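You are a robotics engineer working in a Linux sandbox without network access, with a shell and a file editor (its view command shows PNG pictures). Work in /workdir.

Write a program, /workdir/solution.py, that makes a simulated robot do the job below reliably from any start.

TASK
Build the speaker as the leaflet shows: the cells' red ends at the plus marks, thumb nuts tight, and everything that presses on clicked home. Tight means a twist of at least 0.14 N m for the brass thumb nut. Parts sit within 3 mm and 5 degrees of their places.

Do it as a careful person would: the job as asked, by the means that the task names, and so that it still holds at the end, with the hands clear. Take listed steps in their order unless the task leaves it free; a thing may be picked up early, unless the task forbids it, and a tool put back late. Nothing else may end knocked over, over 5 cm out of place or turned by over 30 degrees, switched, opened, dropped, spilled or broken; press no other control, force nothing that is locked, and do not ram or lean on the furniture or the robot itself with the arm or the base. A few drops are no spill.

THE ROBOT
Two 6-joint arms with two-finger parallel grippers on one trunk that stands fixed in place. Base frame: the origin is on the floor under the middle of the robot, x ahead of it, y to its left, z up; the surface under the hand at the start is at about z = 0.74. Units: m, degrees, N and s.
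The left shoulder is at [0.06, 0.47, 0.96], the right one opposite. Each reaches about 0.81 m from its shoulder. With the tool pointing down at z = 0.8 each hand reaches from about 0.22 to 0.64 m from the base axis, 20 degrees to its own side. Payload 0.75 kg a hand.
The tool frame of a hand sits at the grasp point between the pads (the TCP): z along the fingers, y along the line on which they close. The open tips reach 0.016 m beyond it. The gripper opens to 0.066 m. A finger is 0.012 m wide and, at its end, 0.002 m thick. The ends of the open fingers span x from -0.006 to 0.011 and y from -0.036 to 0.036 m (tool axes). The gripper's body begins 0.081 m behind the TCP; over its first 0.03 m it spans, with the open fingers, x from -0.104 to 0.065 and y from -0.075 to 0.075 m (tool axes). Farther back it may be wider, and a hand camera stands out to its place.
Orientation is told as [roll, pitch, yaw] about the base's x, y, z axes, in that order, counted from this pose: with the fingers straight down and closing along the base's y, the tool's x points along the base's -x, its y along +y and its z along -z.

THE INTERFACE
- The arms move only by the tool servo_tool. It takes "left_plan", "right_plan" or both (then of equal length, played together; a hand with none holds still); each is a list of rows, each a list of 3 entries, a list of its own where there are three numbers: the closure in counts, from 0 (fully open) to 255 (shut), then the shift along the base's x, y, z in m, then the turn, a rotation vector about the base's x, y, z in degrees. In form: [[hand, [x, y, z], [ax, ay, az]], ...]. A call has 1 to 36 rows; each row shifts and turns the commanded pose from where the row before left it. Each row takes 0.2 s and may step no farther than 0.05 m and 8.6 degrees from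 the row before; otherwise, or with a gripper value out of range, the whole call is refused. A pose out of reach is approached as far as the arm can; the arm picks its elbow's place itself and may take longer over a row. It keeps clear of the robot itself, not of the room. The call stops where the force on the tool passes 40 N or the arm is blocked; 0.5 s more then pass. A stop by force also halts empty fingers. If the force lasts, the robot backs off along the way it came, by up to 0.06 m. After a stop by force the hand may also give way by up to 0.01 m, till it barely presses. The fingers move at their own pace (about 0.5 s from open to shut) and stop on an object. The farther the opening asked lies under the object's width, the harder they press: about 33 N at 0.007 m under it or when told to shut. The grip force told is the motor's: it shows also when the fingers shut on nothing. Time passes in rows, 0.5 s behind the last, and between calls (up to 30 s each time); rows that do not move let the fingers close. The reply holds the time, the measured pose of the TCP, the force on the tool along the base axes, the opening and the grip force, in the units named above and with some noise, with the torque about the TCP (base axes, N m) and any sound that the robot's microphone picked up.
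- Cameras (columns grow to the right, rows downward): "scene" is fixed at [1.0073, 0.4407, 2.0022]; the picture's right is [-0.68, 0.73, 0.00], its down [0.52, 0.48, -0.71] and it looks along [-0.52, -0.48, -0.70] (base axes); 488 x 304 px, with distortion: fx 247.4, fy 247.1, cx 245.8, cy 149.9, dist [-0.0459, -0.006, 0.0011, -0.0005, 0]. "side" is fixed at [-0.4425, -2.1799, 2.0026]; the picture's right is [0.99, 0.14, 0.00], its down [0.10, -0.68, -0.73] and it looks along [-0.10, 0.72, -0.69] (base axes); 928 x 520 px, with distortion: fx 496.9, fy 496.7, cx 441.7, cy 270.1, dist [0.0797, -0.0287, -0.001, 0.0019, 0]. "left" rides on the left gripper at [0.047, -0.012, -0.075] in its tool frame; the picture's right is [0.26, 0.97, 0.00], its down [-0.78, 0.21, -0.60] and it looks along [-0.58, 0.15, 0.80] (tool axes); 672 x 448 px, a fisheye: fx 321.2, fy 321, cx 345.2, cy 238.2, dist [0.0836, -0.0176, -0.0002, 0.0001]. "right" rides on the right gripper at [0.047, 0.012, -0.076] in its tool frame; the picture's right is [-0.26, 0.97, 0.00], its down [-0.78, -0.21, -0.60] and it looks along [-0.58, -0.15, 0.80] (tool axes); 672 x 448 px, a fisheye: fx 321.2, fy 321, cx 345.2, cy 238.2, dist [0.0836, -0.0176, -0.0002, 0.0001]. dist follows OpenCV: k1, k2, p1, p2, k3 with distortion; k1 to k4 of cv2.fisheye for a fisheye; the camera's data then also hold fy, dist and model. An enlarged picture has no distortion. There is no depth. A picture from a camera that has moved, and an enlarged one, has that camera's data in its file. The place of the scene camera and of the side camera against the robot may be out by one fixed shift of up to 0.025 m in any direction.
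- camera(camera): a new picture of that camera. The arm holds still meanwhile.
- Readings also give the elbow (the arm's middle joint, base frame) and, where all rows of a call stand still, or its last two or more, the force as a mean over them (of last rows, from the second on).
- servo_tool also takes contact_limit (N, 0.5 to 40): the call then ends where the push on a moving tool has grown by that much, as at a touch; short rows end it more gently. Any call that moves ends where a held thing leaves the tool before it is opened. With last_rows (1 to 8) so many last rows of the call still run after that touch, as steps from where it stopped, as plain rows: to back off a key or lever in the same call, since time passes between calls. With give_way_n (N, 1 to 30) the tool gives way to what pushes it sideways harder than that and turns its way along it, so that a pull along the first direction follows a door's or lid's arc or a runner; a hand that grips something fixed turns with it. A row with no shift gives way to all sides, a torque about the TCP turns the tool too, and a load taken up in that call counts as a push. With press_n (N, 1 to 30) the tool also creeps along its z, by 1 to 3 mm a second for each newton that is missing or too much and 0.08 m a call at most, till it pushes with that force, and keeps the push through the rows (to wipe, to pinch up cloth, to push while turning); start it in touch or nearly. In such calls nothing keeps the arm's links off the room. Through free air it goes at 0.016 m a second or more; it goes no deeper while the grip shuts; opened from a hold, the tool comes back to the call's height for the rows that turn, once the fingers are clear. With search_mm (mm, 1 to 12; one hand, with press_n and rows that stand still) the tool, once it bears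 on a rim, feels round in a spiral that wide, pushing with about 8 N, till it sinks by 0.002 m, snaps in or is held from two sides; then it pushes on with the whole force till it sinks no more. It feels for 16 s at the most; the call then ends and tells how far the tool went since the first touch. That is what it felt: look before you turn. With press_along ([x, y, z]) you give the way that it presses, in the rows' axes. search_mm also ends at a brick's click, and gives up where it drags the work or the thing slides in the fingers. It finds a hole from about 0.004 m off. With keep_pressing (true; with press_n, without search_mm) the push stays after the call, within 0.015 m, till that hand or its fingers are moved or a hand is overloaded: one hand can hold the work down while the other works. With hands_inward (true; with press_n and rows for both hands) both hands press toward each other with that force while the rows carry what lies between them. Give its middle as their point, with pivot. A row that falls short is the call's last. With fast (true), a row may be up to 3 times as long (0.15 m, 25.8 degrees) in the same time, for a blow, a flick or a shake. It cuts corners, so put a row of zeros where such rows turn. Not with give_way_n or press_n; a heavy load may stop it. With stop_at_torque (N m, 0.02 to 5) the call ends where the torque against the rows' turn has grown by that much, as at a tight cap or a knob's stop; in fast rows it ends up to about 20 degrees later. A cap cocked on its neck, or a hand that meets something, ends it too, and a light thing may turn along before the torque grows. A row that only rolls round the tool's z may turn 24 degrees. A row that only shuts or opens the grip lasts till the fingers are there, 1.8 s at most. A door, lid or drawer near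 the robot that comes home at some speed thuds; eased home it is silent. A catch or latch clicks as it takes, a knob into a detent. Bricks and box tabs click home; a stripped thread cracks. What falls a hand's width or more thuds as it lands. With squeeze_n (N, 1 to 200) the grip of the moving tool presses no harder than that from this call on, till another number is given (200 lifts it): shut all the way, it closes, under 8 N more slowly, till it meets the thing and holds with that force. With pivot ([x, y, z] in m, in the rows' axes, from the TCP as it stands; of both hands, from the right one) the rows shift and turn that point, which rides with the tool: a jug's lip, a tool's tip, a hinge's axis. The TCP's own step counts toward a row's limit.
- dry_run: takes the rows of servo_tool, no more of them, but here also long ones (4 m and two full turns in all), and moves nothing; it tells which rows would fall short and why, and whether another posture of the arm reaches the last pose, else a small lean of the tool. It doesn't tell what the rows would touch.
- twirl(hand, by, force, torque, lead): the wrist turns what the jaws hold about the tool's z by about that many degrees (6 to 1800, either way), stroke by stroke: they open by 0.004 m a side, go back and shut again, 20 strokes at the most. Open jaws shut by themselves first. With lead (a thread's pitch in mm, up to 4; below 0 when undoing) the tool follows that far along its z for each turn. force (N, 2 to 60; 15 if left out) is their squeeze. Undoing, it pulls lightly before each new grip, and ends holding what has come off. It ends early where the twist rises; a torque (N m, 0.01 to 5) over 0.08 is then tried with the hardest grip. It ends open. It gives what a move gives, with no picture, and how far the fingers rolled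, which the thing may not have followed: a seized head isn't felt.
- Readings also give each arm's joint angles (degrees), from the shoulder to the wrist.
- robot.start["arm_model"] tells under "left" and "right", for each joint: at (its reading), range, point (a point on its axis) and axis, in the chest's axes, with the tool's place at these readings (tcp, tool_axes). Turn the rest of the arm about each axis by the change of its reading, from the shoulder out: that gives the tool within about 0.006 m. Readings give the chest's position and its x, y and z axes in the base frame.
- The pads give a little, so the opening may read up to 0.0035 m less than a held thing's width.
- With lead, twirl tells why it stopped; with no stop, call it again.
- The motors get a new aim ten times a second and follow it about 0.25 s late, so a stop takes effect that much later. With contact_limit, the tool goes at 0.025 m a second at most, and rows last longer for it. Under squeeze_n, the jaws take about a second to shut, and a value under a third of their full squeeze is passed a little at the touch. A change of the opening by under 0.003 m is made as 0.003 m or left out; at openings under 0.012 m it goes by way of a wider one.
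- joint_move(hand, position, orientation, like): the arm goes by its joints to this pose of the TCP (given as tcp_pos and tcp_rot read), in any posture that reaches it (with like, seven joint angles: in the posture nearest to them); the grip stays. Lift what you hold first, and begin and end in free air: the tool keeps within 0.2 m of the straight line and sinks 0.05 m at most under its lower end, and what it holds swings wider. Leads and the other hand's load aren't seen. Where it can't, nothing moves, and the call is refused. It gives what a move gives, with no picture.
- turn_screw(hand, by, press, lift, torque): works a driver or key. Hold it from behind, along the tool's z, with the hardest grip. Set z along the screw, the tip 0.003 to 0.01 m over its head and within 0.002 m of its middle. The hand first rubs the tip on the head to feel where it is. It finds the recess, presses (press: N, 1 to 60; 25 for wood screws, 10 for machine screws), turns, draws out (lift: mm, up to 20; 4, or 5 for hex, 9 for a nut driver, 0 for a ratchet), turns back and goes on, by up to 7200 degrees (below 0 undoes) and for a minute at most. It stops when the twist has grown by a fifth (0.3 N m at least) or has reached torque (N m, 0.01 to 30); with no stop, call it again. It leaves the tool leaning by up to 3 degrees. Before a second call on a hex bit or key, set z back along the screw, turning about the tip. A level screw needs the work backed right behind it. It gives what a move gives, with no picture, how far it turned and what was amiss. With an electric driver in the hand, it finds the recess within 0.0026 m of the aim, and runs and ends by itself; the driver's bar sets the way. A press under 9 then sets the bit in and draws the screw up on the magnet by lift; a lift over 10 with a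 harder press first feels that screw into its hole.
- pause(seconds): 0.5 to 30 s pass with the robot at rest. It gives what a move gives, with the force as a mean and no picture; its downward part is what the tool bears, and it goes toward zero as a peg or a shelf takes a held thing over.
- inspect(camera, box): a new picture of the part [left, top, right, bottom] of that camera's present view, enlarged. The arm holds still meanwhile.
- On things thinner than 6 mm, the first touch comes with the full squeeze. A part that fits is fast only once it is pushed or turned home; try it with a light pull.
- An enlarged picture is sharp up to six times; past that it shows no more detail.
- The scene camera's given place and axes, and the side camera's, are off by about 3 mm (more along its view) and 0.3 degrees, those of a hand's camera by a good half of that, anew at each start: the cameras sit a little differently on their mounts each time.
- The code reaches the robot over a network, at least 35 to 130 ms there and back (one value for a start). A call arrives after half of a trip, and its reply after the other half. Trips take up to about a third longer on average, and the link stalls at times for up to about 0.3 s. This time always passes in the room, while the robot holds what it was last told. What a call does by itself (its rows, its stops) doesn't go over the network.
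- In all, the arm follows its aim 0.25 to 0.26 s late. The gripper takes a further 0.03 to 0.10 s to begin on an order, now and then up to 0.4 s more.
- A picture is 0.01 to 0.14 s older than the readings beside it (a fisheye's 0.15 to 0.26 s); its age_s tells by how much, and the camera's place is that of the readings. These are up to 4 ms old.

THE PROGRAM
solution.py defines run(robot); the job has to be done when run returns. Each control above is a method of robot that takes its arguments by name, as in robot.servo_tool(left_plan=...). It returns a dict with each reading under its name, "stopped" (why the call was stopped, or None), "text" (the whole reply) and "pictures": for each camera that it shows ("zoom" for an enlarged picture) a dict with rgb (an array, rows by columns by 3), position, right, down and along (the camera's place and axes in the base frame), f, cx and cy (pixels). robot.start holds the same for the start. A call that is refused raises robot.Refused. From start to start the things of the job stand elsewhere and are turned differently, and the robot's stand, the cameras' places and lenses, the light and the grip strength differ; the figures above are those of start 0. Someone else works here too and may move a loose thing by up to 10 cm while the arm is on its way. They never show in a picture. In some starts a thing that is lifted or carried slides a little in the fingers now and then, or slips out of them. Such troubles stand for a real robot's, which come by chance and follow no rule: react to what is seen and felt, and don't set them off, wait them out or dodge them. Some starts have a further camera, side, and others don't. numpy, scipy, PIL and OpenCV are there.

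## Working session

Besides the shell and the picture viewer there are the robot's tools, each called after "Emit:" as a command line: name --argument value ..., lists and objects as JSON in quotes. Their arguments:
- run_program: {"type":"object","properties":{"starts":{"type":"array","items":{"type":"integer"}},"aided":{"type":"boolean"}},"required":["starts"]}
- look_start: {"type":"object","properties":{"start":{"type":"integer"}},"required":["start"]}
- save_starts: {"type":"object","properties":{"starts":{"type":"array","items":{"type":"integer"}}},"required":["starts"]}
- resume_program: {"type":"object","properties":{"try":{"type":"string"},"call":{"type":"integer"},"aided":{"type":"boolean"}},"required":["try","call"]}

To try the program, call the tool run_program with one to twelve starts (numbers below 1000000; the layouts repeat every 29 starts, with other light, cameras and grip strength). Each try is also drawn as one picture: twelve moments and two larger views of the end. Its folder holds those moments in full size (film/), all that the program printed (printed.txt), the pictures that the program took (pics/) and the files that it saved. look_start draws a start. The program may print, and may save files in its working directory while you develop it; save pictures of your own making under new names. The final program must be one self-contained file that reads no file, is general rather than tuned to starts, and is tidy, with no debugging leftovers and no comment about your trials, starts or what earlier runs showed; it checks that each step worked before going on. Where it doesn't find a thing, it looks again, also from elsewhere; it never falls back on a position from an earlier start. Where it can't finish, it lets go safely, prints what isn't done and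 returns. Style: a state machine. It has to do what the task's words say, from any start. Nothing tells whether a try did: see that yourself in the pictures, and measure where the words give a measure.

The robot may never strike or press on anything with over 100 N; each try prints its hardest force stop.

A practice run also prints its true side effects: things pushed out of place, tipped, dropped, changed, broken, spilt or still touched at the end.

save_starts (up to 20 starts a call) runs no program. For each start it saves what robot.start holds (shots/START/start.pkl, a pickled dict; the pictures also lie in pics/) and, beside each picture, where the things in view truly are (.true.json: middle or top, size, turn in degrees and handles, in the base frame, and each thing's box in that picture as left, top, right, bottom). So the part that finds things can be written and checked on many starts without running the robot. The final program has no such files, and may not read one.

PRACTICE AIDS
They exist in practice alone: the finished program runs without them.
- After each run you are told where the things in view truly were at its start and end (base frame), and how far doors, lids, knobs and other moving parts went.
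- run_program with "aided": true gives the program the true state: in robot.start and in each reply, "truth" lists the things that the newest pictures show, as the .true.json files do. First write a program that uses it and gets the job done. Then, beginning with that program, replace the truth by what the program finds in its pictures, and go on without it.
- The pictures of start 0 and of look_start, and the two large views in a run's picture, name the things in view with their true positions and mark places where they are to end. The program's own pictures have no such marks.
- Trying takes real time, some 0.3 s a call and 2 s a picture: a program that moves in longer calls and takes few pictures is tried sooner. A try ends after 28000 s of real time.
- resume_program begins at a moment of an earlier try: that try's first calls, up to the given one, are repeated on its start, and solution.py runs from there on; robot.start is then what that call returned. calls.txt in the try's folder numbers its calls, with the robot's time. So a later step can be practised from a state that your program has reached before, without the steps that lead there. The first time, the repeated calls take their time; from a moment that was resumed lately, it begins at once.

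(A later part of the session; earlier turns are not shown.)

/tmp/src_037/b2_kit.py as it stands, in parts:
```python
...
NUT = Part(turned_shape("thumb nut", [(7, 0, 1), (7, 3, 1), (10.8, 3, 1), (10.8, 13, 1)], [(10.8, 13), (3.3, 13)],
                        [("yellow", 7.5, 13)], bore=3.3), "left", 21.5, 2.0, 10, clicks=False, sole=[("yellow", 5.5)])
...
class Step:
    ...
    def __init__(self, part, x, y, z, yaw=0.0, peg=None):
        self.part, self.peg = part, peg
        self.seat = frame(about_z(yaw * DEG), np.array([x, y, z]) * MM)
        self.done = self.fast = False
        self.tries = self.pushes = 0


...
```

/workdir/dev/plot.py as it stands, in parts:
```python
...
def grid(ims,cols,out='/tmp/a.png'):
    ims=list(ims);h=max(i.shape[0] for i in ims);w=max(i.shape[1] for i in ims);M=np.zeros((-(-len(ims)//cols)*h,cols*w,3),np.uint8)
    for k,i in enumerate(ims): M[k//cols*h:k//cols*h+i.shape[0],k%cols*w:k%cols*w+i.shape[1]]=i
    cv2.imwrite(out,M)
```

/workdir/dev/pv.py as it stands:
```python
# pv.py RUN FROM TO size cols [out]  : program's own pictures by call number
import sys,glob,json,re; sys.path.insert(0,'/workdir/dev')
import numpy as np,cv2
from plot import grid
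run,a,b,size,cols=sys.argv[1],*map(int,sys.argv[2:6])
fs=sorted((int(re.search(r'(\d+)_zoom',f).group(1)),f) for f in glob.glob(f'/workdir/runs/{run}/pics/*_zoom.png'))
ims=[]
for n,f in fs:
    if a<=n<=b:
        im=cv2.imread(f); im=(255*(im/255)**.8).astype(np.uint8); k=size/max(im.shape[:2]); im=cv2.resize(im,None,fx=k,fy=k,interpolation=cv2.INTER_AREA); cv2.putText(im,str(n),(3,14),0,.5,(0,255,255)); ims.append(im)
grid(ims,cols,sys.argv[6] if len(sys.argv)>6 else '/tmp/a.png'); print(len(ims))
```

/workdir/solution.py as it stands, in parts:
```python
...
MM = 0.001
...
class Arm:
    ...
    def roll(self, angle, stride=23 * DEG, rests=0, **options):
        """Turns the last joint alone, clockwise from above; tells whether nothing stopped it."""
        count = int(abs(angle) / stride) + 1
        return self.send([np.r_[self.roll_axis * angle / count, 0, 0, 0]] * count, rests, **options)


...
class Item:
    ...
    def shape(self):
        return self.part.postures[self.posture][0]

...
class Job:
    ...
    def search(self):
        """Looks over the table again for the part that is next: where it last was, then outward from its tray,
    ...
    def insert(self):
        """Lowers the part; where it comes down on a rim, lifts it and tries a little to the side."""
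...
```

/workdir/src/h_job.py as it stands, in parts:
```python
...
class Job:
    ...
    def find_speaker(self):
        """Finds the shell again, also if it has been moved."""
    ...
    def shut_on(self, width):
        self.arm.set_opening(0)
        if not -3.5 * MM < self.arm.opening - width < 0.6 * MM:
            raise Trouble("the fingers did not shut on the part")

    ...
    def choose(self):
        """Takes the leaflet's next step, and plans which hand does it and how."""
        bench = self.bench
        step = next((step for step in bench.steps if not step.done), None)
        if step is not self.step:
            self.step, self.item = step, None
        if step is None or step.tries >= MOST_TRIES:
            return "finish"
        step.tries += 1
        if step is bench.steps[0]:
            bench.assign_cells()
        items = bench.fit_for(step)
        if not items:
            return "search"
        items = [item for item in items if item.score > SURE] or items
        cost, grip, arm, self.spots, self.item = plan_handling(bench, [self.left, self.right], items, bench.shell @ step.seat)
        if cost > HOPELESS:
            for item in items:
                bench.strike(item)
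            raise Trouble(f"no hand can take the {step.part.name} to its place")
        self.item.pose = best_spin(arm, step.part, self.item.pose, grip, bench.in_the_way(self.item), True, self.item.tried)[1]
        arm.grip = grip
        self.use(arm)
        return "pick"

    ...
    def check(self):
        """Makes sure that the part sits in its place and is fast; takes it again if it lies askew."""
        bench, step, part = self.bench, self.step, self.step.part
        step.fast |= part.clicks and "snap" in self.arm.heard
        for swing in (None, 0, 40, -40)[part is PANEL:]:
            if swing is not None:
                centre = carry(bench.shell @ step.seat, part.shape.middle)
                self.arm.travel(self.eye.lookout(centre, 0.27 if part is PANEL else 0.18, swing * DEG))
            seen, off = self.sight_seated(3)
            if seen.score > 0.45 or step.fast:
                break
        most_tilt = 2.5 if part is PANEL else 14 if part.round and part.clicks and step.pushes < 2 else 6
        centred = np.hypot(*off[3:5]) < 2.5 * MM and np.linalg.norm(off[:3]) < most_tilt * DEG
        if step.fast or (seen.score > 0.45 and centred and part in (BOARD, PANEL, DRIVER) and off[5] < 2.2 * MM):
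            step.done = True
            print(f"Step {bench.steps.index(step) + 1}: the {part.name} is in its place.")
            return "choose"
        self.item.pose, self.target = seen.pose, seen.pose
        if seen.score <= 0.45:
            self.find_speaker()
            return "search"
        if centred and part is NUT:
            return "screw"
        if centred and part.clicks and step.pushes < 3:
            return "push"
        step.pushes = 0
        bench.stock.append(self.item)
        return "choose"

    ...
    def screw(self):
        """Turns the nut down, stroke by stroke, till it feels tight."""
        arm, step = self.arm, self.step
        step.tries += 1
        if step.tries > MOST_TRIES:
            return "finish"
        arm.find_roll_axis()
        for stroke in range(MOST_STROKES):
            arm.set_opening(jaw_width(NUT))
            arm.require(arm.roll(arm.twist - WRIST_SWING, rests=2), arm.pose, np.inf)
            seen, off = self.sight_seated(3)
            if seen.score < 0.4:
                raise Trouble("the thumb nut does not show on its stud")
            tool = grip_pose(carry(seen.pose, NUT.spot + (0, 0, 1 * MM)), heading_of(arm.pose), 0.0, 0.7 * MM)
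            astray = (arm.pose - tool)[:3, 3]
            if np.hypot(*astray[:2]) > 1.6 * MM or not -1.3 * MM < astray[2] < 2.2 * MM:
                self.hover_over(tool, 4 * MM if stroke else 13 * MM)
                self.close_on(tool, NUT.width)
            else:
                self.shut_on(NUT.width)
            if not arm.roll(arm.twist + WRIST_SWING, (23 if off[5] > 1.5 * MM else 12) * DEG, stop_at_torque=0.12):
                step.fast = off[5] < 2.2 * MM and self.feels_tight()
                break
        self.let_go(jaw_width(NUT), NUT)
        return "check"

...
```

```bash
cd /workdir; cat src/g_bench.py
```

```text
# ---------------------------------------------------------------- the bench

PANEL_REGION, GRILLE_REGION, SHELL_REGION = (0.555, 0.275), (0.485, -0.345), (0.49, -0.02)
SURVEY_ANGLES = ((0.25, 45, 0), (0.22, -45, 12))
CLOSE_ANGLES = ((0.28, 0, 0), (0.15, 35, 0), (0.15, -35, 0))
FOUND, SURE = 0.55, 0.68
RISES_IN_SHELL = {CELL: 6 * MM, BOARD: 16 * MM, PANEL: 34 * MM}
COLOURLESS = (KNOB, WHITE_CAP)
TILTED_STARTS = np.vstack([leeway(10, 0, 0, 9) * sign * np.eye(6)[k] for k in (0, 1, 5) for sign in (1, -1)])


class Item:
    """A loose part where it was last seen, the step that it is kept for, if any, and the tool poses tried on it."""

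    def __init__(self, part, pose, score):
        self.part, self.pose, self.score = part, pose, score
        self.step, self.tried = None, []

    @property
    def posture(self):
        return int(self.pose[2, 2] < 0.7) + int(self.pose[2, 2] < -0.7) if self.part.topples else STANDING

    @property
    def shape(self):
        return self.part.postures[self.posture][0]

    @property
    def middle(self):
        return carry(self.pose, self.shape.middle)

    @property
    def floor(self):
        """The point under its middle on which it rests."""
        rest = self.shape.resting(np.arcsin(self.pose[2, 2])) if self.posture == LYING else self.part.postures[self.posture][1]
        return np.r_[self.middle[:2], self.pose[2, 3] - rest[2, 3]]

    @property
    def merit(self):
        """Its score, weighed against those of other postures: an underside has more edges that can fail to show."""
        return self.score + (0.0, -0.05, np.clip(2 * (self.score - 0.7), -0.05, 0.14))[self.posture]

    def settled(self):
        """Itself, sunk onto its side if it was left nearly so."""
        if self.posture == LYING:
            place = frame(about_z(np.arctan2(-self.pose[1, 2], -self.pose[0, 2])), (*self.pose[:2, 3], self.floor[2]))
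            self.pose = place @ self.part.postures[LYING][1]
        return self

    def spread(self, across):
        """How far it may lie from where it is believed to be."""
        if self.part is BOARD:
            return leeway(7, 5, across, 5)
        return leeway(*((2, 7) if self.posture == LYING else (1.2, 4)), across, 3)


def unrolled(pose):
    """The pose, spun about its x axis till its y axis is level."""
    level = unit(np.cross(UP, pose[:3, 0]))
    return frame(np.c_[pose[:3, 0], level, np.cross(pose[:3, 0], level)], pose[:3, 3])


def rocked(view, shape, seen, others):
    """Refits a flat or long part that may lean on something, tilting it this way and that as long as the fit gains."""
    for _ in range(4):
        if not 0.2 < seen.score < 0.8:
            break
        starts = [nudge(seen.pose, step) for step in TILTED_STARTS]
        if shape.round_about == 0:
            starts = map(unrolled, starts)
        best = max((view.fit(shape, start, covariance(shape, start, leeway(7, 5, 4, 8)), 8 * MM, others) for start in starts),
                   key=lambda sighting: sighting.score)
        if best.score < seen.score + (0.06 if shape.round_about == 0 else 0.02):
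            break
        seen = best
    return seen


def spot_parts(view, part, floor, extent, others, posture):
    """All parts of a kind that rest in this posture round about a point of a level floor."""
    shape, place = part.postures[posture][0], shift(*floor) @ part.postures[posture][1]
    lying, flat, found = posture == LYING, part in (BOARD, PANEL), []
    turns = np.arange(0, 1 if part.round and not lying else 360, 4 if part is PANEL else 7 + 5 * lying) * DEG
    pitch = np.clip(shape.size.max() / 12, 1.5 * MM, 4 * MM)
    taller = [thing for thing in others if floor[2] < TRAY_Z + 5 * MM or thing[0].round_about == 2]
    for start in view.seek(shape, place, extent, turns, pitch, 7 if part is NUT or lying else 4, taller):
        prior = covariance(shape, start, leeway(7, 5, 4, 8) if flat else Item(part, start, 0.0).spread(4))
        seen = view.fit(shape, start, prior, 2 * pitch, others)
        if not found and (flat or (part is CELL and seen.score < 0.65)):
            seen = rocked(view, shape, seen, others)
        if seen.score > FOUND and seen.shown > 0.45 and view.shows(carry(seen.pose, shape.middle)[None], others)[0]:
            crisp = view.crispness(shape, seen.pose, others) if part in COLOURLESS else 1.0
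            found.append(Item(part, seen.pose, min(seen.score, max(crisp / 0.7, FOUND + 0.04 * crisp))))
    return found


def other_posture(view, item, others, doubtful):
    """The item in another posture, if the view shows it clearly better so. An upturned part is easily taken for a
    standing one; other postures are only tried where the sighting is doubtful and poor."""
    part = item.part
    postures = (STANDING, LYING, UPTURNED) if doubtful and item.score < 0.8 else (UPTURNED,)
    rivals = [rival for posture in postures for rival in spot_parts(view, part, item.floor, 0.8 * part.shape.size[:2], others, posture)
              if np.linalg.norm((rival.middle - item.middle)[:2]) < 0.9 * part.width and (doubtful or rival.score > 0.78)]
    best = max(rivals, key=lambda rival: rival.merit, default=item)
    return best if best.merit > item.merit + 0.05 and best.pose[:3, 2] @ item.pose[:3, 2] < 0.9 else None


class Bench:
    """What is known of the table: the shell, what is built into it, the trays and the loose parts."""

    def __init__(self):
        self.steps = leaflet()
        self.shell = None
        self.stock, self.gone, self.trays = [], [], {}
        self.table_edge = None

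    @property
    def closed(self):
        return any(step.done for step in self.steps if step.part is PANEL)

    def built(self):
        return [(SHELL, self.shell)] + [(step.part.shape, self.shell @ step.seat) for step in self.steps if step.done]

    def loose(self, but=None):
        return [(item.part.shape, item.pose) for item in self.stock if item is not but]

    def in_the_way(self, but=None):
        return self.loose(but) + self.built() + [(TRAY, tray) for tray in self.trays.values()]

    def lacking(self, part):
        """How many parts of a kind are still needed and not yet clearly seen."""
        return (sum(step.part is part and not step.done for step in self.steps)
                - sum(item.part is part and item.score > SURE for item in self.stock))

    def fit_for(self, step):
        return [item for item in self.stock if item.part is step.part and item.step in (None, step)]

    def assign_cells(self):
        """Each cell has its own holder: the one that it points along as it lies in the tray."""
        def way(item):
            return item.pose[:3, 0] @ self.trays["left"][:3, 1]

        cells = sorted((item for item in self.stock if item.part is CELL), key=way)
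        if not any(item.step for item in cells):
            for item, step in zip(cells, self.steps[int(len(cells) == 1 and way(cells[0]) > 0):]):
                item.step = step

    def wanted(self, side):
        return list(dict.fromkeys(step.part for step in self.steps if not step.done and step.part.home == side))

    def obstacles(self):
        """Points round all that stands on the table but the shell."""
        return np.vstack([footprint(TRAY, tray, 30) for tray in self.trays.values()]
                         + [footprint(shape, pose) for shape, pose in self.loose()])

    def enter(self, item):
        """Adds a loose part, unless a better sighting claims its place or enough of its kind are known."""
        def clash(other):
            if item.part is other.part:
                return np.linalg.norm((item.middle - other.middle)[:2]) < 0.8 * item.shape.size[:2].min()
            big, small = sorted((item, other), key=lambda entry: -entry.shape.size[0])
            place = frame(None, big.middle) if big.posture == LYING else big.pose
            return flat_distance(big.shape, place[None], small.middle[None, None])[0] < (-0.005 if big.part is BOARD else 0)

        rivals = [other for other in self.stock if clash(other)]
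        if all(other.score * other.shape.size[0] ** 0.2 < item.score * item.shape.size[0] ** 0.2 for other in rivals):
            item.step, item.tried = next(((other.step, other.tried) for other in rivals if other.part is item.part), (None, []))
            self.stock = [other for other in self.stock if other not in rivals] + [item]
        kind = sorted((other for other in self.stock if other.part is item.part), key=lambda other: -other.score)
        needed = sum(step.part is item.part and not step.done for step in self.steps)
        self.stock = [other for other in self.stock if other not in kind[needed:]]

    def strike(self, item):
        """Forgets a part that was not where it seemed to be, and trusts that place less from now on."""
        self.stock = [other for other in self.stock if other is not item]
        self.gone.append(item)

    def take_in(self, view, centre, extent, parts, posture=STANDING, on_speaker=False):
        """Enters the parts of these kinds that show in a patch of the view: beside the speaker, or in and on it."""
        for part in parts:
            rise = ((PANEL_TOP - 4) * MM if self.closed else RISES_IN_SHELL[part]) if on_speaker else 0.0
            for item in spot_parts(view, part, (*centre[:2], TRAY_Z - 2 * MM * (posture != STANDING) + rise), extent, self.built(), posture):
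                doubts = sum(other.part is part and np.linalg.norm(other.middle - item.middle) < 0.015 for other in self.gone)
                doubts += np.linalg.norm(item.middle - self.trays[part.home][:3, 3]) > 0.31 and not on_speaker
                item.score *= 0.8 ** (doubts + 0.4 * (posture != STANDING))
                on_table = self.table_edge is None or item.middle[0] > self.table_edge + 4 * MM
                if item.score > 0.5 and on_table and self.over_speaker(item.middle) == on_speaker and not self.built_in(item):
                    self.enter(item)

    def over_speaker(self, point, margin=0.0):
        return flat_distance(SHELL, self.shell[None], point[None, None])[0] < margin

    def built_in(self, item):
        """Whether what seems to be a loose part is one that has been fitted already."""
        return any(flat_distance(shape, pose[None], item.middle[None, None])[0] < 0.4 * item.shape.size.min()
                   for shape, pose in self.built() if shape is item.part.shape or shape.round_about == 2)

    def patches(self):
        """The middles of the patches of table where loose parts may lie, and the arm that sees each best."""
        left, right = self.trays["left"], self.trays["right"]
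        middle = (left[:3, 3] + right[:3, 3]) / 2
        near = [("left", carry(left, (-0.06, 0, 0))), ("left", middle + (-0.08, 0.03, 0)), ("left", middle + (0.08, 0.03, 0)),
                ("right", carry(right, (-0.07, 0, 0))), ("right", carry(right, (0.07, 0, 0))),
                ("right", middle + (-0.08, -0.1, 0)), ("right", middle + (0.08, -0.1, 0))]
        far = [(side, carry(self.trays[side], (x, y * sign, 0))) for side, sign in (("left", 1), ("right", -1))
               for x, y in ((0.1, 0), (-0.1, 0.17), (0.08, 0.17), (-0.17, 0), (0.22, 0))]
        return near, far

    def sight_speaker(self, view, across, near=None):
        """Fits the shell, or the panel once that is on; gives the sighting as one of the shell."""
        seat = shift(z=PANEL_SEAT * MM * self.closed)
        shape = PANEL.shape if self.closed else SHELL
        others = [thing for thing in self.built()[1:] if thing[0] is not shape]
        pivot = None if near is None else frame(None, near)
        seen = pinpoint(view, shape, self.shell @ seat, leeway(0.6, 0.4 + across / 5, across, 3), others, pivot)
        seen.pose = seen.pose @ inverse(seat)
        return seen

    def faces_right_way(self, view, pose):
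        """The shell looks alike when turned round but for two pins: above 0 if they are where this pose has them."""
        spread = leeway(0.1, 0.1, 0.3, 0.3)
        scores = [view.fit(PINS, guess, spread, 0.5 * MM).agreement for guess in (pose, pose @ frame(about_z(np.pi)))]
        return scores[0] - scores[1]

    def find_table_edge(self, view):
        """The table's near edge: the first line across the view, nearer than the trays, where its colour ends."""
        limit = min(footprint(TRAY, tray)[:, 0].min() for tray in self.trays.values()) - 0.012
        middle = (self.trays["left"][1, 3] + self.trays["right"][1, 3]) / 2
        xs = limit - np.arange(0, 0.12, 0.001)
        grid = np.stack(np.meshgrid(xs, middle + np.arange(-0.1, 0.2, 0.004), [TABLE_Z], indexing="ij"), -1)[:, :, 0]
        seen = view.shows(grid.reshape(-1, 3), self.built()).reshape(grid.shape[:2])
        colours = view.sample(view.image, view.project(grid))
        both = seen[5:] & seen[:-5]
        changed = np.linalg.norm(colours[5:] - colours[:-5], axis=2) > 0.12 * np.linalg.norm(colours[:-5], axis=2)
        lines = np.flatnonzero((changed & both).sum(1) > np.maximum(0.75 * both.sum(1), 15))
        self.table_edge = xs[lines[0] + 5] if len(lines) else limit

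    def best_place(self, left, right):
        """Where on the free table the shell is easiest to work on."""
        middle = (self.trays["left"][1, 3] + self.trays["right"][1, 3]) / 2
        grid = np.meshgrid(max(self.table_edge, 0.22) + np.arange(0.058, 0.16, 0.006), middle + np.arange(-0.08, 0.081, 0.006),
                           np.arange(-120, -59, 5) * DEG)
        poses = flat_poses(*np.array(grid).reshape(3, -1))
        room = flat_distance(SHELL, poses, self.obstacles())
        cost = shell_trouble(poses, left, right, self.table_edge) + 10 * np.maximum(0.008 - room, 0)
        return poses[np.argmin(cost + 0.01 * np.abs(poses[:, 0, 0]))]

    def free_floor(self, part, ys, yaws):
        """Free places on the table and in the trays, and how much room there is round each."""
        spots = flat_poses(*np.array(np.meshgrid(self.table_edge + np.arange(0.04, 0.4, 0.02), ys, yaws)).reshape(3, -1))
        room = flat_distance(part.shape, spots, np.vstack([self.obstacles(), footprint(SHELL, self.shell, 27)]))
        inside = [(np.abs(carry(inverse(pose), spots[:, :3, 3])[:, :2]) < shape.size[:2] / 2).all(1)
                  for shape, pose in [(SHELL, self.shell)] + [(TRAY, tray) for tray in self.trays.values()]]
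        spots[inside[1] | inside[2], 2, 3] = TRAY_Z
        free = (room > 0.018) & ~inside[0] & (spots[:, 0, 3] > self.table_edge + part.shape.size[0] / 2 + 0.02)
        return spots[free], room[free]

    def resting_spots(self, part):
        """Free places, on the panel or the table, where a part can be stood to be taken anew."""
        spots = []
        if self.closed and part.shape.size[0] < 0.025:
            spots = [self.shell @ shift(x * MM, y * MM, PANEL_TOP * MM) for x in (-85, -42, 0, 42, 85) for y in (-41, 41)]
            taken = np.vstack([footprint(shape, pose) for shape, pose in self.built()[5:] + self.loose()] + [np.zeros(3)])
            spots = [spot for spot in spots if flat_distance(part.shape, spot[None], taken)[0] > 3 * MM]
        floor = self.free_floor(part, np.arange(-0.16, 0.161, 0.04), np.arange(0, 1 if part.round else 360, 90) * DEG)[0]
        spots += sorted(floor, key=lambda spot: spot[0, 3] + abs(spot[1, 3]))[:8 if part.round else 24]
        if part.round:
            spots += self.roomy_spots(part)
        return [spot @ shift(z=-part.shape.corners[:, 2].min()) for spot in spots]

    def roomy_spots(self, part):
        """A few of the freest places in and near the part's tray."""
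        home, chosen = self.trays[part.home][:3, 3] - (0.06, 0, 0), []
        spots, room = self.free_floor(part, home[1] + np.arange(-0.1, 0.101, 0.025), [0.0])
        for spot in spots[np.argsort(0.15 * np.linalg.norm(spots[:, :3, 3] - home, axis=1) - np.minimum(room, 0.05))]:
            if all(np.linalg.norm((spot - other)[:2, 3]) > 0.055 for other in chosen):
                chosen.append(spot)
        return chosen[:4]

    def lying_spots(self, item):
        """Places where a toppled part can be laid down, pointing any way. The hand cannot lean far enough to lay
        an upturned one quite flat."""
        part = item.part
        rest = part.shape.resting(-15 * DEG) if item.posture == UPTURNED else part.postures[LYING][1]
        return [spot @ frame(about_z(yaw * DEG)) @ shift(part.waist) @ rest for spot in self.roomy_spots(part) for yaw in range(0, 360, 30)]
```

```bash
cd /workdir; timeout 30 python3 dev/pv.py 037_start2183 420 600 320 5
```

```text
20
```

View /tmp/a.png

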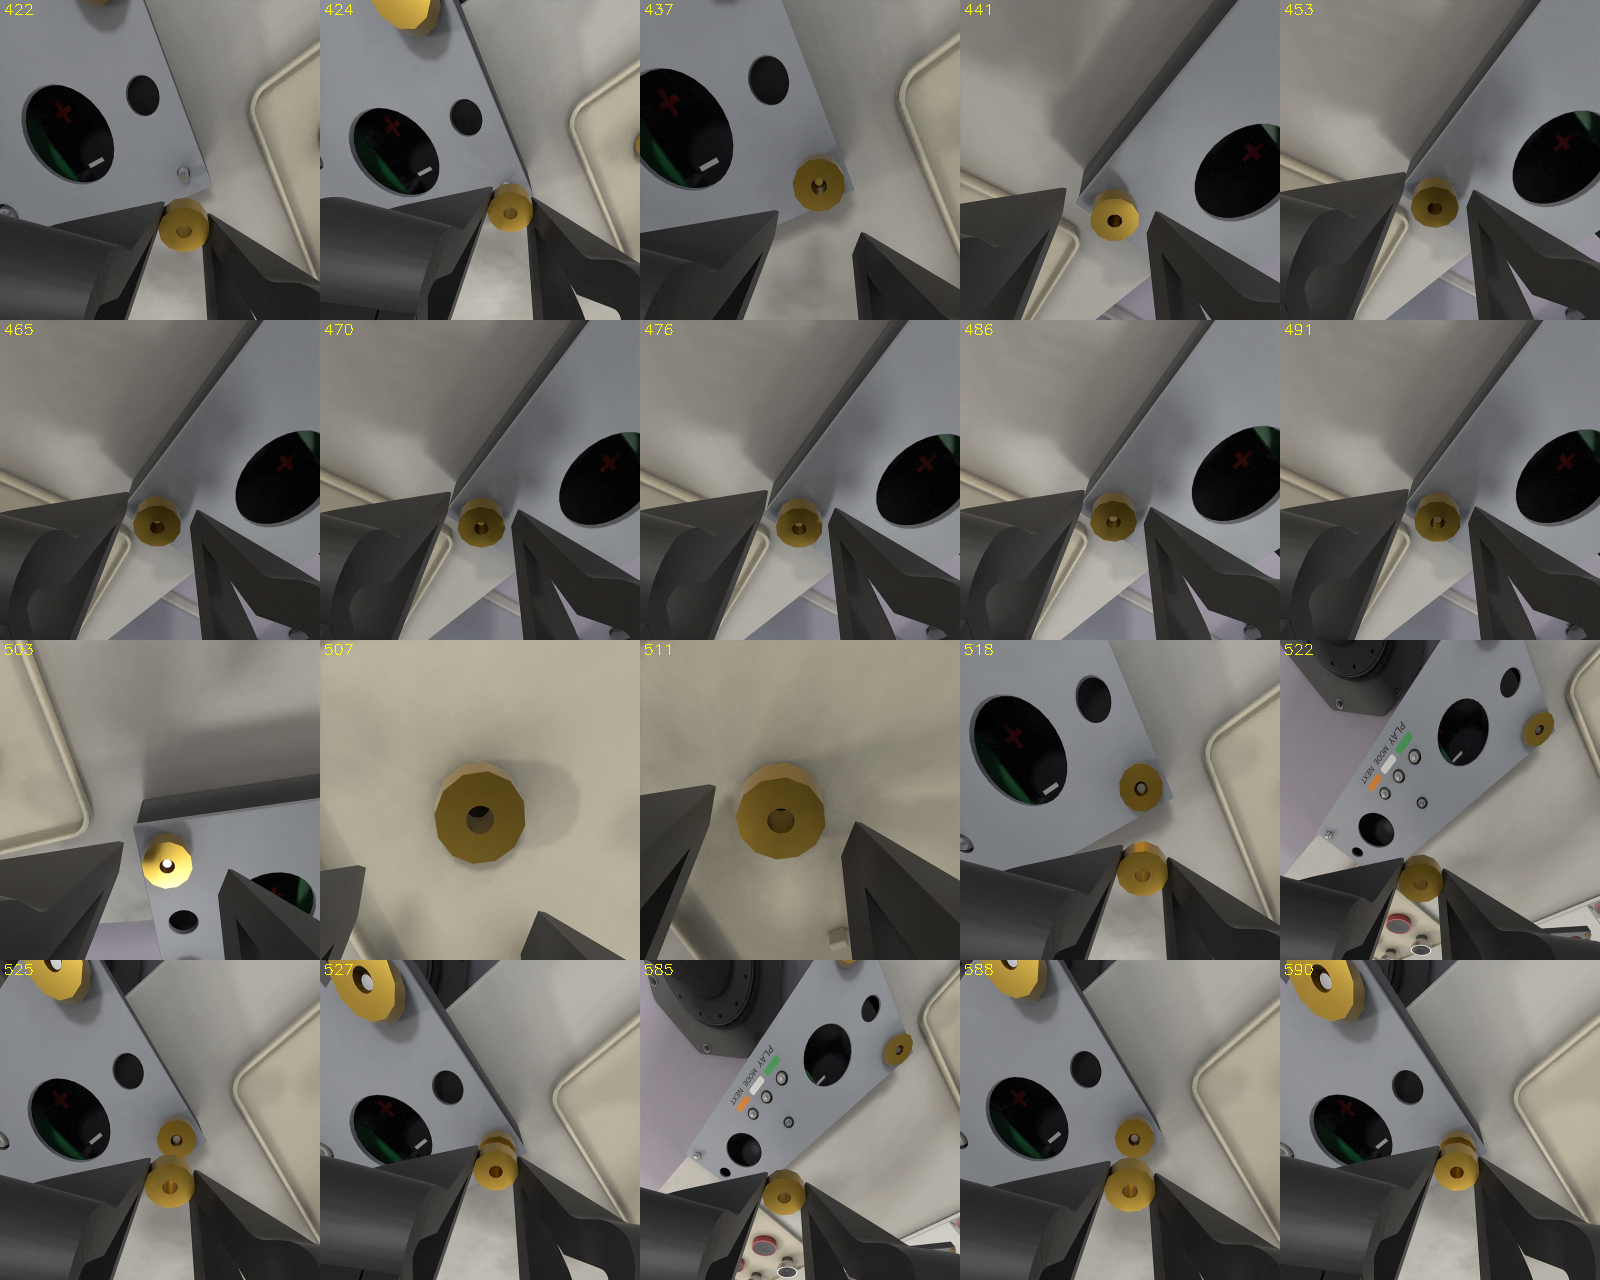

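```bash
cd /workdir; cat > /tmp/e2.py <<'EOF'
K='/workdir/src/b2_kit.py'; J='/workdir/src/h_job.py'
def rep(f,a,b):
    s=open(f).read(); assert s.count(a)==1,(a,s.count(a)); open(f,'w').write(s.replace(a,b))
rep(K,"self.done = self.fast = False","self.done = self.fast = self.threaded = False")
rep(J,'''        step.tries += 1
        if step is bench.steps[0]:
''','''        step.tries += 1
        if step.threaded:
            return "check"
        if step is bench.steps[0]:
''')
rep(J,'''        if seen.score <= 0.45:
            self.find_speaker()
            return "search"
        if centred and part is NUT:
            return "screw"
''','''        if step.threaded or (part is NUT and centred and seen.score > 0.45):
            return "screw"
        if seen.score <= 0.45:
            self.find_speaker()
            return "search"
''')
rep(J,'''                self.shut_on(NUT.width)
            if not arm.roll(''','''                self.shut_on(NUT.width)
            step.threaded |= stroke > 1 and off[5] < 2.2 * MM
            if not arm.roll(''')
EOF
timeout 20 python3 /tmp/e2.py && ./build.sh 0 && timeout 20 python3 -c "import solution" && cp solution.py /tmp/solution_038.py; diff /tmp/solution_037.py solution.py; stat -c '%n %y %z' runs/037_start2* | cut -c1-100
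```

```text
2164 solution.py
416c416
<         self.done = self.fast = False
---
>         self.done = self.fast = self.threaded = False
1841a1842,1843
>         if step.threaded:
>             return "check"
2048a2051,2052
>         if step.threaded or (part is NUT and centred and seen.score > 0.45):
>             return "screw"
2052,2053d2055
<         if centred and part is NUT:
<             return "screw"
2098a2101
>             step.threaded |= stroke > 1 and off[5] < 2.2 * MM
runs/037_start2030 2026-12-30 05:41:52.182320766 +0000 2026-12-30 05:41:52.182320766 +0000
runs/037_start2060 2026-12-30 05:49:59.350341314 +0000 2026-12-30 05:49:59.350341314 +0000
runs/037_start2091 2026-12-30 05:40:48.946318099 +0000 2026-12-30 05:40:48.946318099 +0000
runs/037_start2121 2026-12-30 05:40:58.530318503 +0000 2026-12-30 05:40:58.530318503 +0000
runs/037_start2152 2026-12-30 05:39:02.050313590 +0000 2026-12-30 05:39:02.050313590 +0000
runs/037_start2183 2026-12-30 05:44:01.534326222 +0000 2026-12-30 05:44:01.534326222 +0000
runs/037_start2214 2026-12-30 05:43:26.038324725 +0000 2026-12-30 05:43:26.038324725 +0000
runs/037_start2244 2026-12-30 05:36:36.618307456 +0000 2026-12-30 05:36:36.618307456 +0000
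runs/037_start2275 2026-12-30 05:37:07.178308745 +0000 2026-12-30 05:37:07.178308745 +0000
runs/037_start2306 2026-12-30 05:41:04.530318756 +0000 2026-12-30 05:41:04.530318756 +0000
```

Emit:
run_program --starts '[2336,2366,2396]'

```text
start 2336: the program ran to its end; ended at 2044 s after 1417 calls; force stops 0; side effects: none; picture: runs/038_start2336/film.png
truly, at the start (base frame, m): speaker shell middle [0.467, -0.058, 0.77], turned 158.0 degrees; amplifier board middle [0.302, 0.269, 0.768], turned 125.0 degrees; speaker front panel middle [0.524, 0.26, 0.76], turned -85.0 degrees; speaker driver middle [0.524, -0.342, 0.763], turned -98.0 degrees; speaker driver middle [0.507, -0.461, 0.763], turned -98.0 degrees; lithium cell middle [0.452, 0.186, 0.753], turned -85.0 degrees; lithium cell middle [0.404, 0.182, 0.753], turned -85.0 degrees; brass thumb nut middle [0.33, 0.332, 0.75], turned 95.0 degrees; brass thumb nut middle [0.334, 0.274, 0.751], turned 95.0 degrees; brass thumb nut middle [0.339, 0.216, 0.75], turned 95.0 degrees; brass thumb nut middle [0.344, 0.159, 0.75], turned 95.0 degrees; round grille middle [0.44, -0.33, 0.752], turned 82.0 degrees; tweeter middle [0.416, -0.222, 0.75], turned -7.0 degrees; round grille middle [0.423, -0.449, 0.752], turned 82.0 degrees; tweeter middle [0.355, -0.449, 0.755], turned 82.0 degrees; volume knob middle [0.365, -0.38, 0.753], turned 82.0 degrees
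truly, at the end (base frame, m): speaker shell middle [0.275, -0.038, 0.77], turned -94.0 degrees; amplifier board middle [0.275, -0.039, 0.784], turned -94.0 degrees; speaker front panel middle [0.276, -0.039, 0.788], turned -94.0 degrees; speaker driver middle [0.27, -0.106, 0.781], turned -63.0 degrees; speaker driver middle [0.281, 0.03, 0.781], turned -33.0 degrees; lithium cell middle [0.258, -0.037, 0.759], turned -95.0 degrees; lithium cell middle [0.293, -0.04, 0.76], turned -95.0 degrees; brass thumb nut middle [0.225, -0.152, 0.796], turned 58.0 degrees; brass thumb nut middle [0.307, -0.158, 0.796], turned 178.0 degrees; brass thumb nut middle [0.243, 0.081, 0.796], turned 44.0 degrees; brass thumb nut middle [0.325, 0.075, 0.796], turned 77.0 degrees; round grille middle [0.281, 0.029, 0.798], turned 127.0 degrees; tweeter middle [0.267, -0.152, 0.794], turned 29.0 degrees; round grille middle [0.27, -0.106, 0.798], turned 134.0 degrees; tweeter middle [0.284, 0.075, 0.794], turned -133.0 degrees; volume knob middle [0.291, -0.04, 0.8], turned 127.0 degrees
Step 1: the cell is in its place.
Step 2: the cell is in its place.
Step 3: the amplifier board is in its place.
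Step 4: the front panel is in its place.
Step 5: the thumb nut is in its place.
Step 6: the thumb nut is in its place.
Step 7: the thumb nut is in its place.
place: the right arm was stopped: stopped in row 6 (right hand): the held thing left the tool; the commanded pose is now the measured one
Step 8: the thumb nut is in its place.
Step 9: the driver is in its place.
Step 10: the driver is in its place.
Step 11: the grille is in its place.
Step 12: the grille is in its place.
Step 13: the tweeter is in its place.
Step 14: the tweeter is in its place.
Step 15: the volume knob is in its place.
Step 16: the green cap is in its place.
insert: the white cap does not go in
insert: the white cap does not go in
insert: the white cap does not go in
Step 17: the white cap is in its place.
Step 18: the orange cap is in its place.
The speaker is built.

start 2366: the program ran to its end; ended at 1503 s after 1093 calls; force stops 0; side effects: none; picture: runs/038_start2366/film.png
truly, at the start (base frame, m): speaker shell middle [0.422, -0.053, 0.77], turned -109.0 degrees; amplifier board middle [0.337, 0.294, 0.767], turned -125.0 degrees; speaker front panel middle [0.568, 0.271, 0.76], turned -83.0 degrees; speaker driver middle [0.594, -0.33, 0.763], turned -92.0 degrees; speaker driver middle [0.59, -0.449, 0.763], turned -92.0 degrees; lithium cell middle [0.498, 0.194, 0.753], turned -83.0 degrees; lithium cell middle [0.451, 0.189, 0.753], turned -83.0 degrees; brass thumb nut middle [0.371, 0.336, 0.75], turned 97.0 degrees; brass thumb nut middle [0.378, 0.278, 0.75], turned 97.0 degrees; brass thumb nut middle [0.385, 0.22, 0.75], turned 97.0 degrees; brass thumb nut middle [0.391, 0.163, 0.75], turned 97.0 degrees; round grille middle [0.509, -0.326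, 0.752], turned 88.0 degrees; tweeter middle [0.375, -0.293, 0.755], turned 76.0 degrees; round grille middle [0.505, -0.446, 0.752], turned 88.0 degrees; tweeter middle [0.437, -0.454, 0.755], turned 88.0 degrees; volume knob middle [0.44, -0.384, 0.753], turned 88.0 degrees
truly, at the end (base frame, m): speaker shell middle [0.32, -0.043, 0.77], turned -92.0 degrees; amplifier board middle [0.32, -0.043, 0.784], turned -91.0 degrees; speaker front panel middle [0.32, -0.044, 0.788], turned -92.0 degrees; speaker driver middle [0.318, -0.111, 0.781], turned -44.0 degrees; speaker driver middle [0.322, 0.025, 0.781], turned -35.0 degrees; lithium cell middle [0.302, -0.042, 0.759], turned -92.0 degrees; lithium cell middle [0.337, -0.043, 0.76], turned -92.0 degrees; brass thumb nut middle [0.357, -0.161, 0.796], turned 119.0 degrees; brass thumb nut middle [0.282, 0.075, 0.796], turned 44.0 degrees; brass thumb nut middle [0.364, 0.073, 0.796], turned 50.0 degrees; brass thumb nut middle [0.275, -0.159, 0.796], turned 91.0 degrees; round grille middle [0.322, 0.024, 0.798], turned 125.0 degrees; tweeter middle [0.317, -0.158, 0.794], turned 114.0 degrees; round grille middle [0.318, -0.112, 0.798], turned 145.0 degrees; tweeter middle [0.324, 0.07, 0.794], turned -155.0 degrees; volume knob middle [0.336, -0.043, 0.8], turned 131.0 degrees
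Step 1: the cell is in its place.
Step 2: the cell is in its place.
Step 3: the amplifier board is in its place.
Step 4: the front panel is in its place.
Step 5: the thumb nut is in its place.
Step 6: the thumb nut is in its place.
Step 7: the thumb nut is in its place.
Step 8: the thumb nut is in its place.
Step 9: the driver is in its place.
Step 10: the driver is in its place.
Step 11: the grille is in its place.
Step 12: the grille is in its place.
Step 13: the tweeter is in its place.
Step 14: the tweeter is in its place.
Step 15: the volume knob is in its place.
Step 16: the green cap is in its place.
Step 17: the white cap is in its place.
Step 18: the orange cap is in its place.
The speaker is built.

start 2396: the program ran to its end; ended at 1600 s after 1146 calls; force stops 0; side effects: none; picture: runs/038_start2396/film.png
truly, at the start (base frame, m): speaker shell middle [0.576, 0.031, 0.77], turned -58.0 degrees; amplifier board middle [0.468, 0.392, 0.77], turned 36.0 degrees; speaker front panel middle [0.615, 0.368, 0.76], turned -82.0 degrees; speaker driver middle [0.637, -0.203, 0.763], turned -89.0 degrees; speaker driver middle [0.638, -0.323, 0.763], turned -89.0 degrees; lithium cell middle [0.547, 0.29, 0.753], turned -82.0 degrees; lithium cell middle [0.499, 0.284, 0.753], turned -82.0 degrees; brass thumb nut middle [0.417, 0.429, 0.75], turned 98.0 degrees; brass thumb nut middle [0.425, 0.371, 0.75], turned 98.0 degrees; brass thumb nut middle [0.432, 0.314, 0.75], turned 98.0 degrees; brass thumb nut middle [0.44, 0.257, 0.75], turned 98.0 degrees; round grille middle [0.552, -0.204, 0.752], turned 91.0 degrees; tweeter middle [0.422, -0.151, 0.755], turned 134.0 degrees; round grille middle [0.553, -0.324, 0.752],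 turned 91.0 degrees; tweeter middle [0.486, -0.335, 0.755], turned 91.0 degrees; volume knob middle [0.486, -0.265, 0.753], turned 91.0 degrees
truly, at the end (base frame, m): speaker shell middle [0.373, 0.024, 0.77], turned -91.0 degrees; amplifier board middle [0.373, 0.025, 0.784], turned -91.0 degrees; speaker front panel middle [0.374, 0.024, 0.788], turned -91.0 degrees; speaker driver middle [0.373, -0.044, 0.781], turned -60.0 degrees; speaker driver middle [0.375, 0.092, 0.781], turned -40.0 degrees; lithium cell middle [0.356, 0.025, 0.759], turned -91.0 degrees; lithium cell middle [0.391, 0.024, 0.76], turned -91.0 degrees; brass thumb nut middle [0.331, -0.092, 0.796], turned 9.0 degrees; brass thumb nut middle [0.413, -0.093, 0.796], turned 5.0 degrees; brass thumb nut middle [0.416, 0.141, 0.796], turned 61.0 degrees; brass thumb nut middle [0.334, 0.142, 0.796], turned 62.0 degrees; round grille middle [0.375, 0.092, 0.798], turned 115.0 degrees; tweeter middle [0.372, -0.09, 0.794], turned 133.0 degrees; round grille middle [0.373, -0.044, 0.798], turned 122.0 degrees; tweeter middle [0.376, 0.138, 0.794], turned 119.0 degrees; volume knob middle [0.389, 0.025, 0.8], turned 120.0 degrees
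Step 1: the cell is in its place.
Step 2: the cell is in its place.
Step 3: the amplifier board is in its place.
Step 4: the front panel is in its place.
Step 5: the thumb nut is in its place.
Step 6: the thumb nut is in its place.
Step 7: the thumb nut is in its place.
Step 8: the thumb nut is in its place.
Step 9: the driver is in its place.
Step 10: the driver is in its place.
Step 11: the grille is in its place.
Step 12: the grille is in its place.
Step 13: the tweeter is in its place.
Step 14: the tweeter is in its place.
Step 15: the volume knob is in its place.
Step 16: the green cap is in its place.
Step 17: the white cap is in its place.
Step 18: the orange cap is in its place.
The speaker is built.
```

```bash
cd /workdir; cmp solution.py runs/038_start2336/solution.py && echo "solution.py is the one that ran"; cat > /tmp/last.py <<'EOF'
import sys,glob,re; sys.path.insert(0,'/workdir/dev')
import numpy as np,cv2
from plot import grid
ims=[]
for run in [f'037_start{n}' for n in (2030,2091,2121,2152,2214,2244,2275,2306)]+[f'038_start{n}' for n in (2336,2366,2396)]:
    n,f=max((int(re.search(r'(\d+)_zoom',f).group(1)),f) for f in glob.glob(f'/workdir/runs/{run}/pics/*_zoom.png'))
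    im=cv2.imread(f); im=(255*(im/255)**.8).astype(np.uint8); k=400/max(im.shape[:2]); im=cv2.resize(im,None,fx=k,fy=k,interpolation=cv2.INTER_AREA)
    cv2.putText(im,f'{run[9:]} #{n}',(3,16),0,.55,(0,255,255),2); ims.append(im)
grid(ims,4,'/tmp/a.png')
EOF
timeout 40 python3 /tmp/last.py; grep -nE "open\(|imwrite|pickle|truth|^import|^from" solution.py; grep -n "#" solution.py | grep -v -- "-----" | head
```

```text
solution.py is the one that ran
2:import copy
4:import cv2
5:import numpy as np
6:from scipy.optimize import least_squares
7:from scipy.spatial import ConvexHull
8:from scipy.spatial.transform import Rotation
```

View /tmp/a.png

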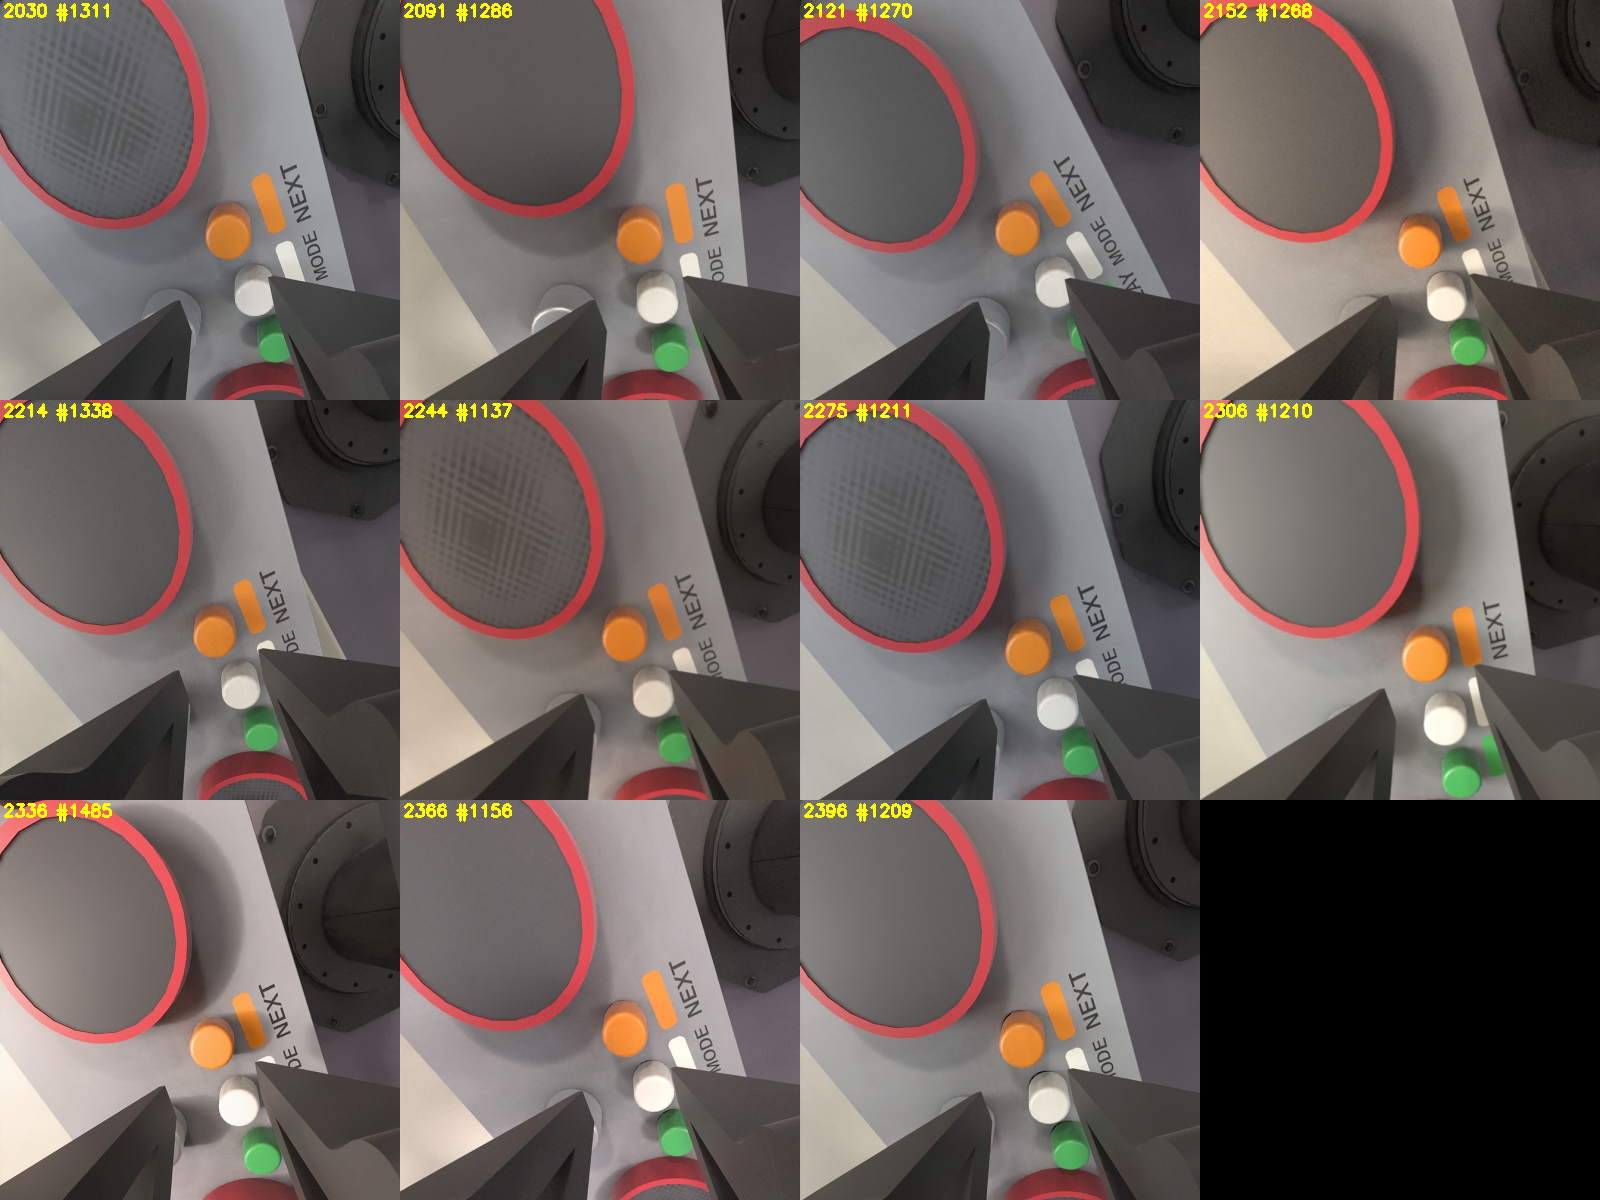

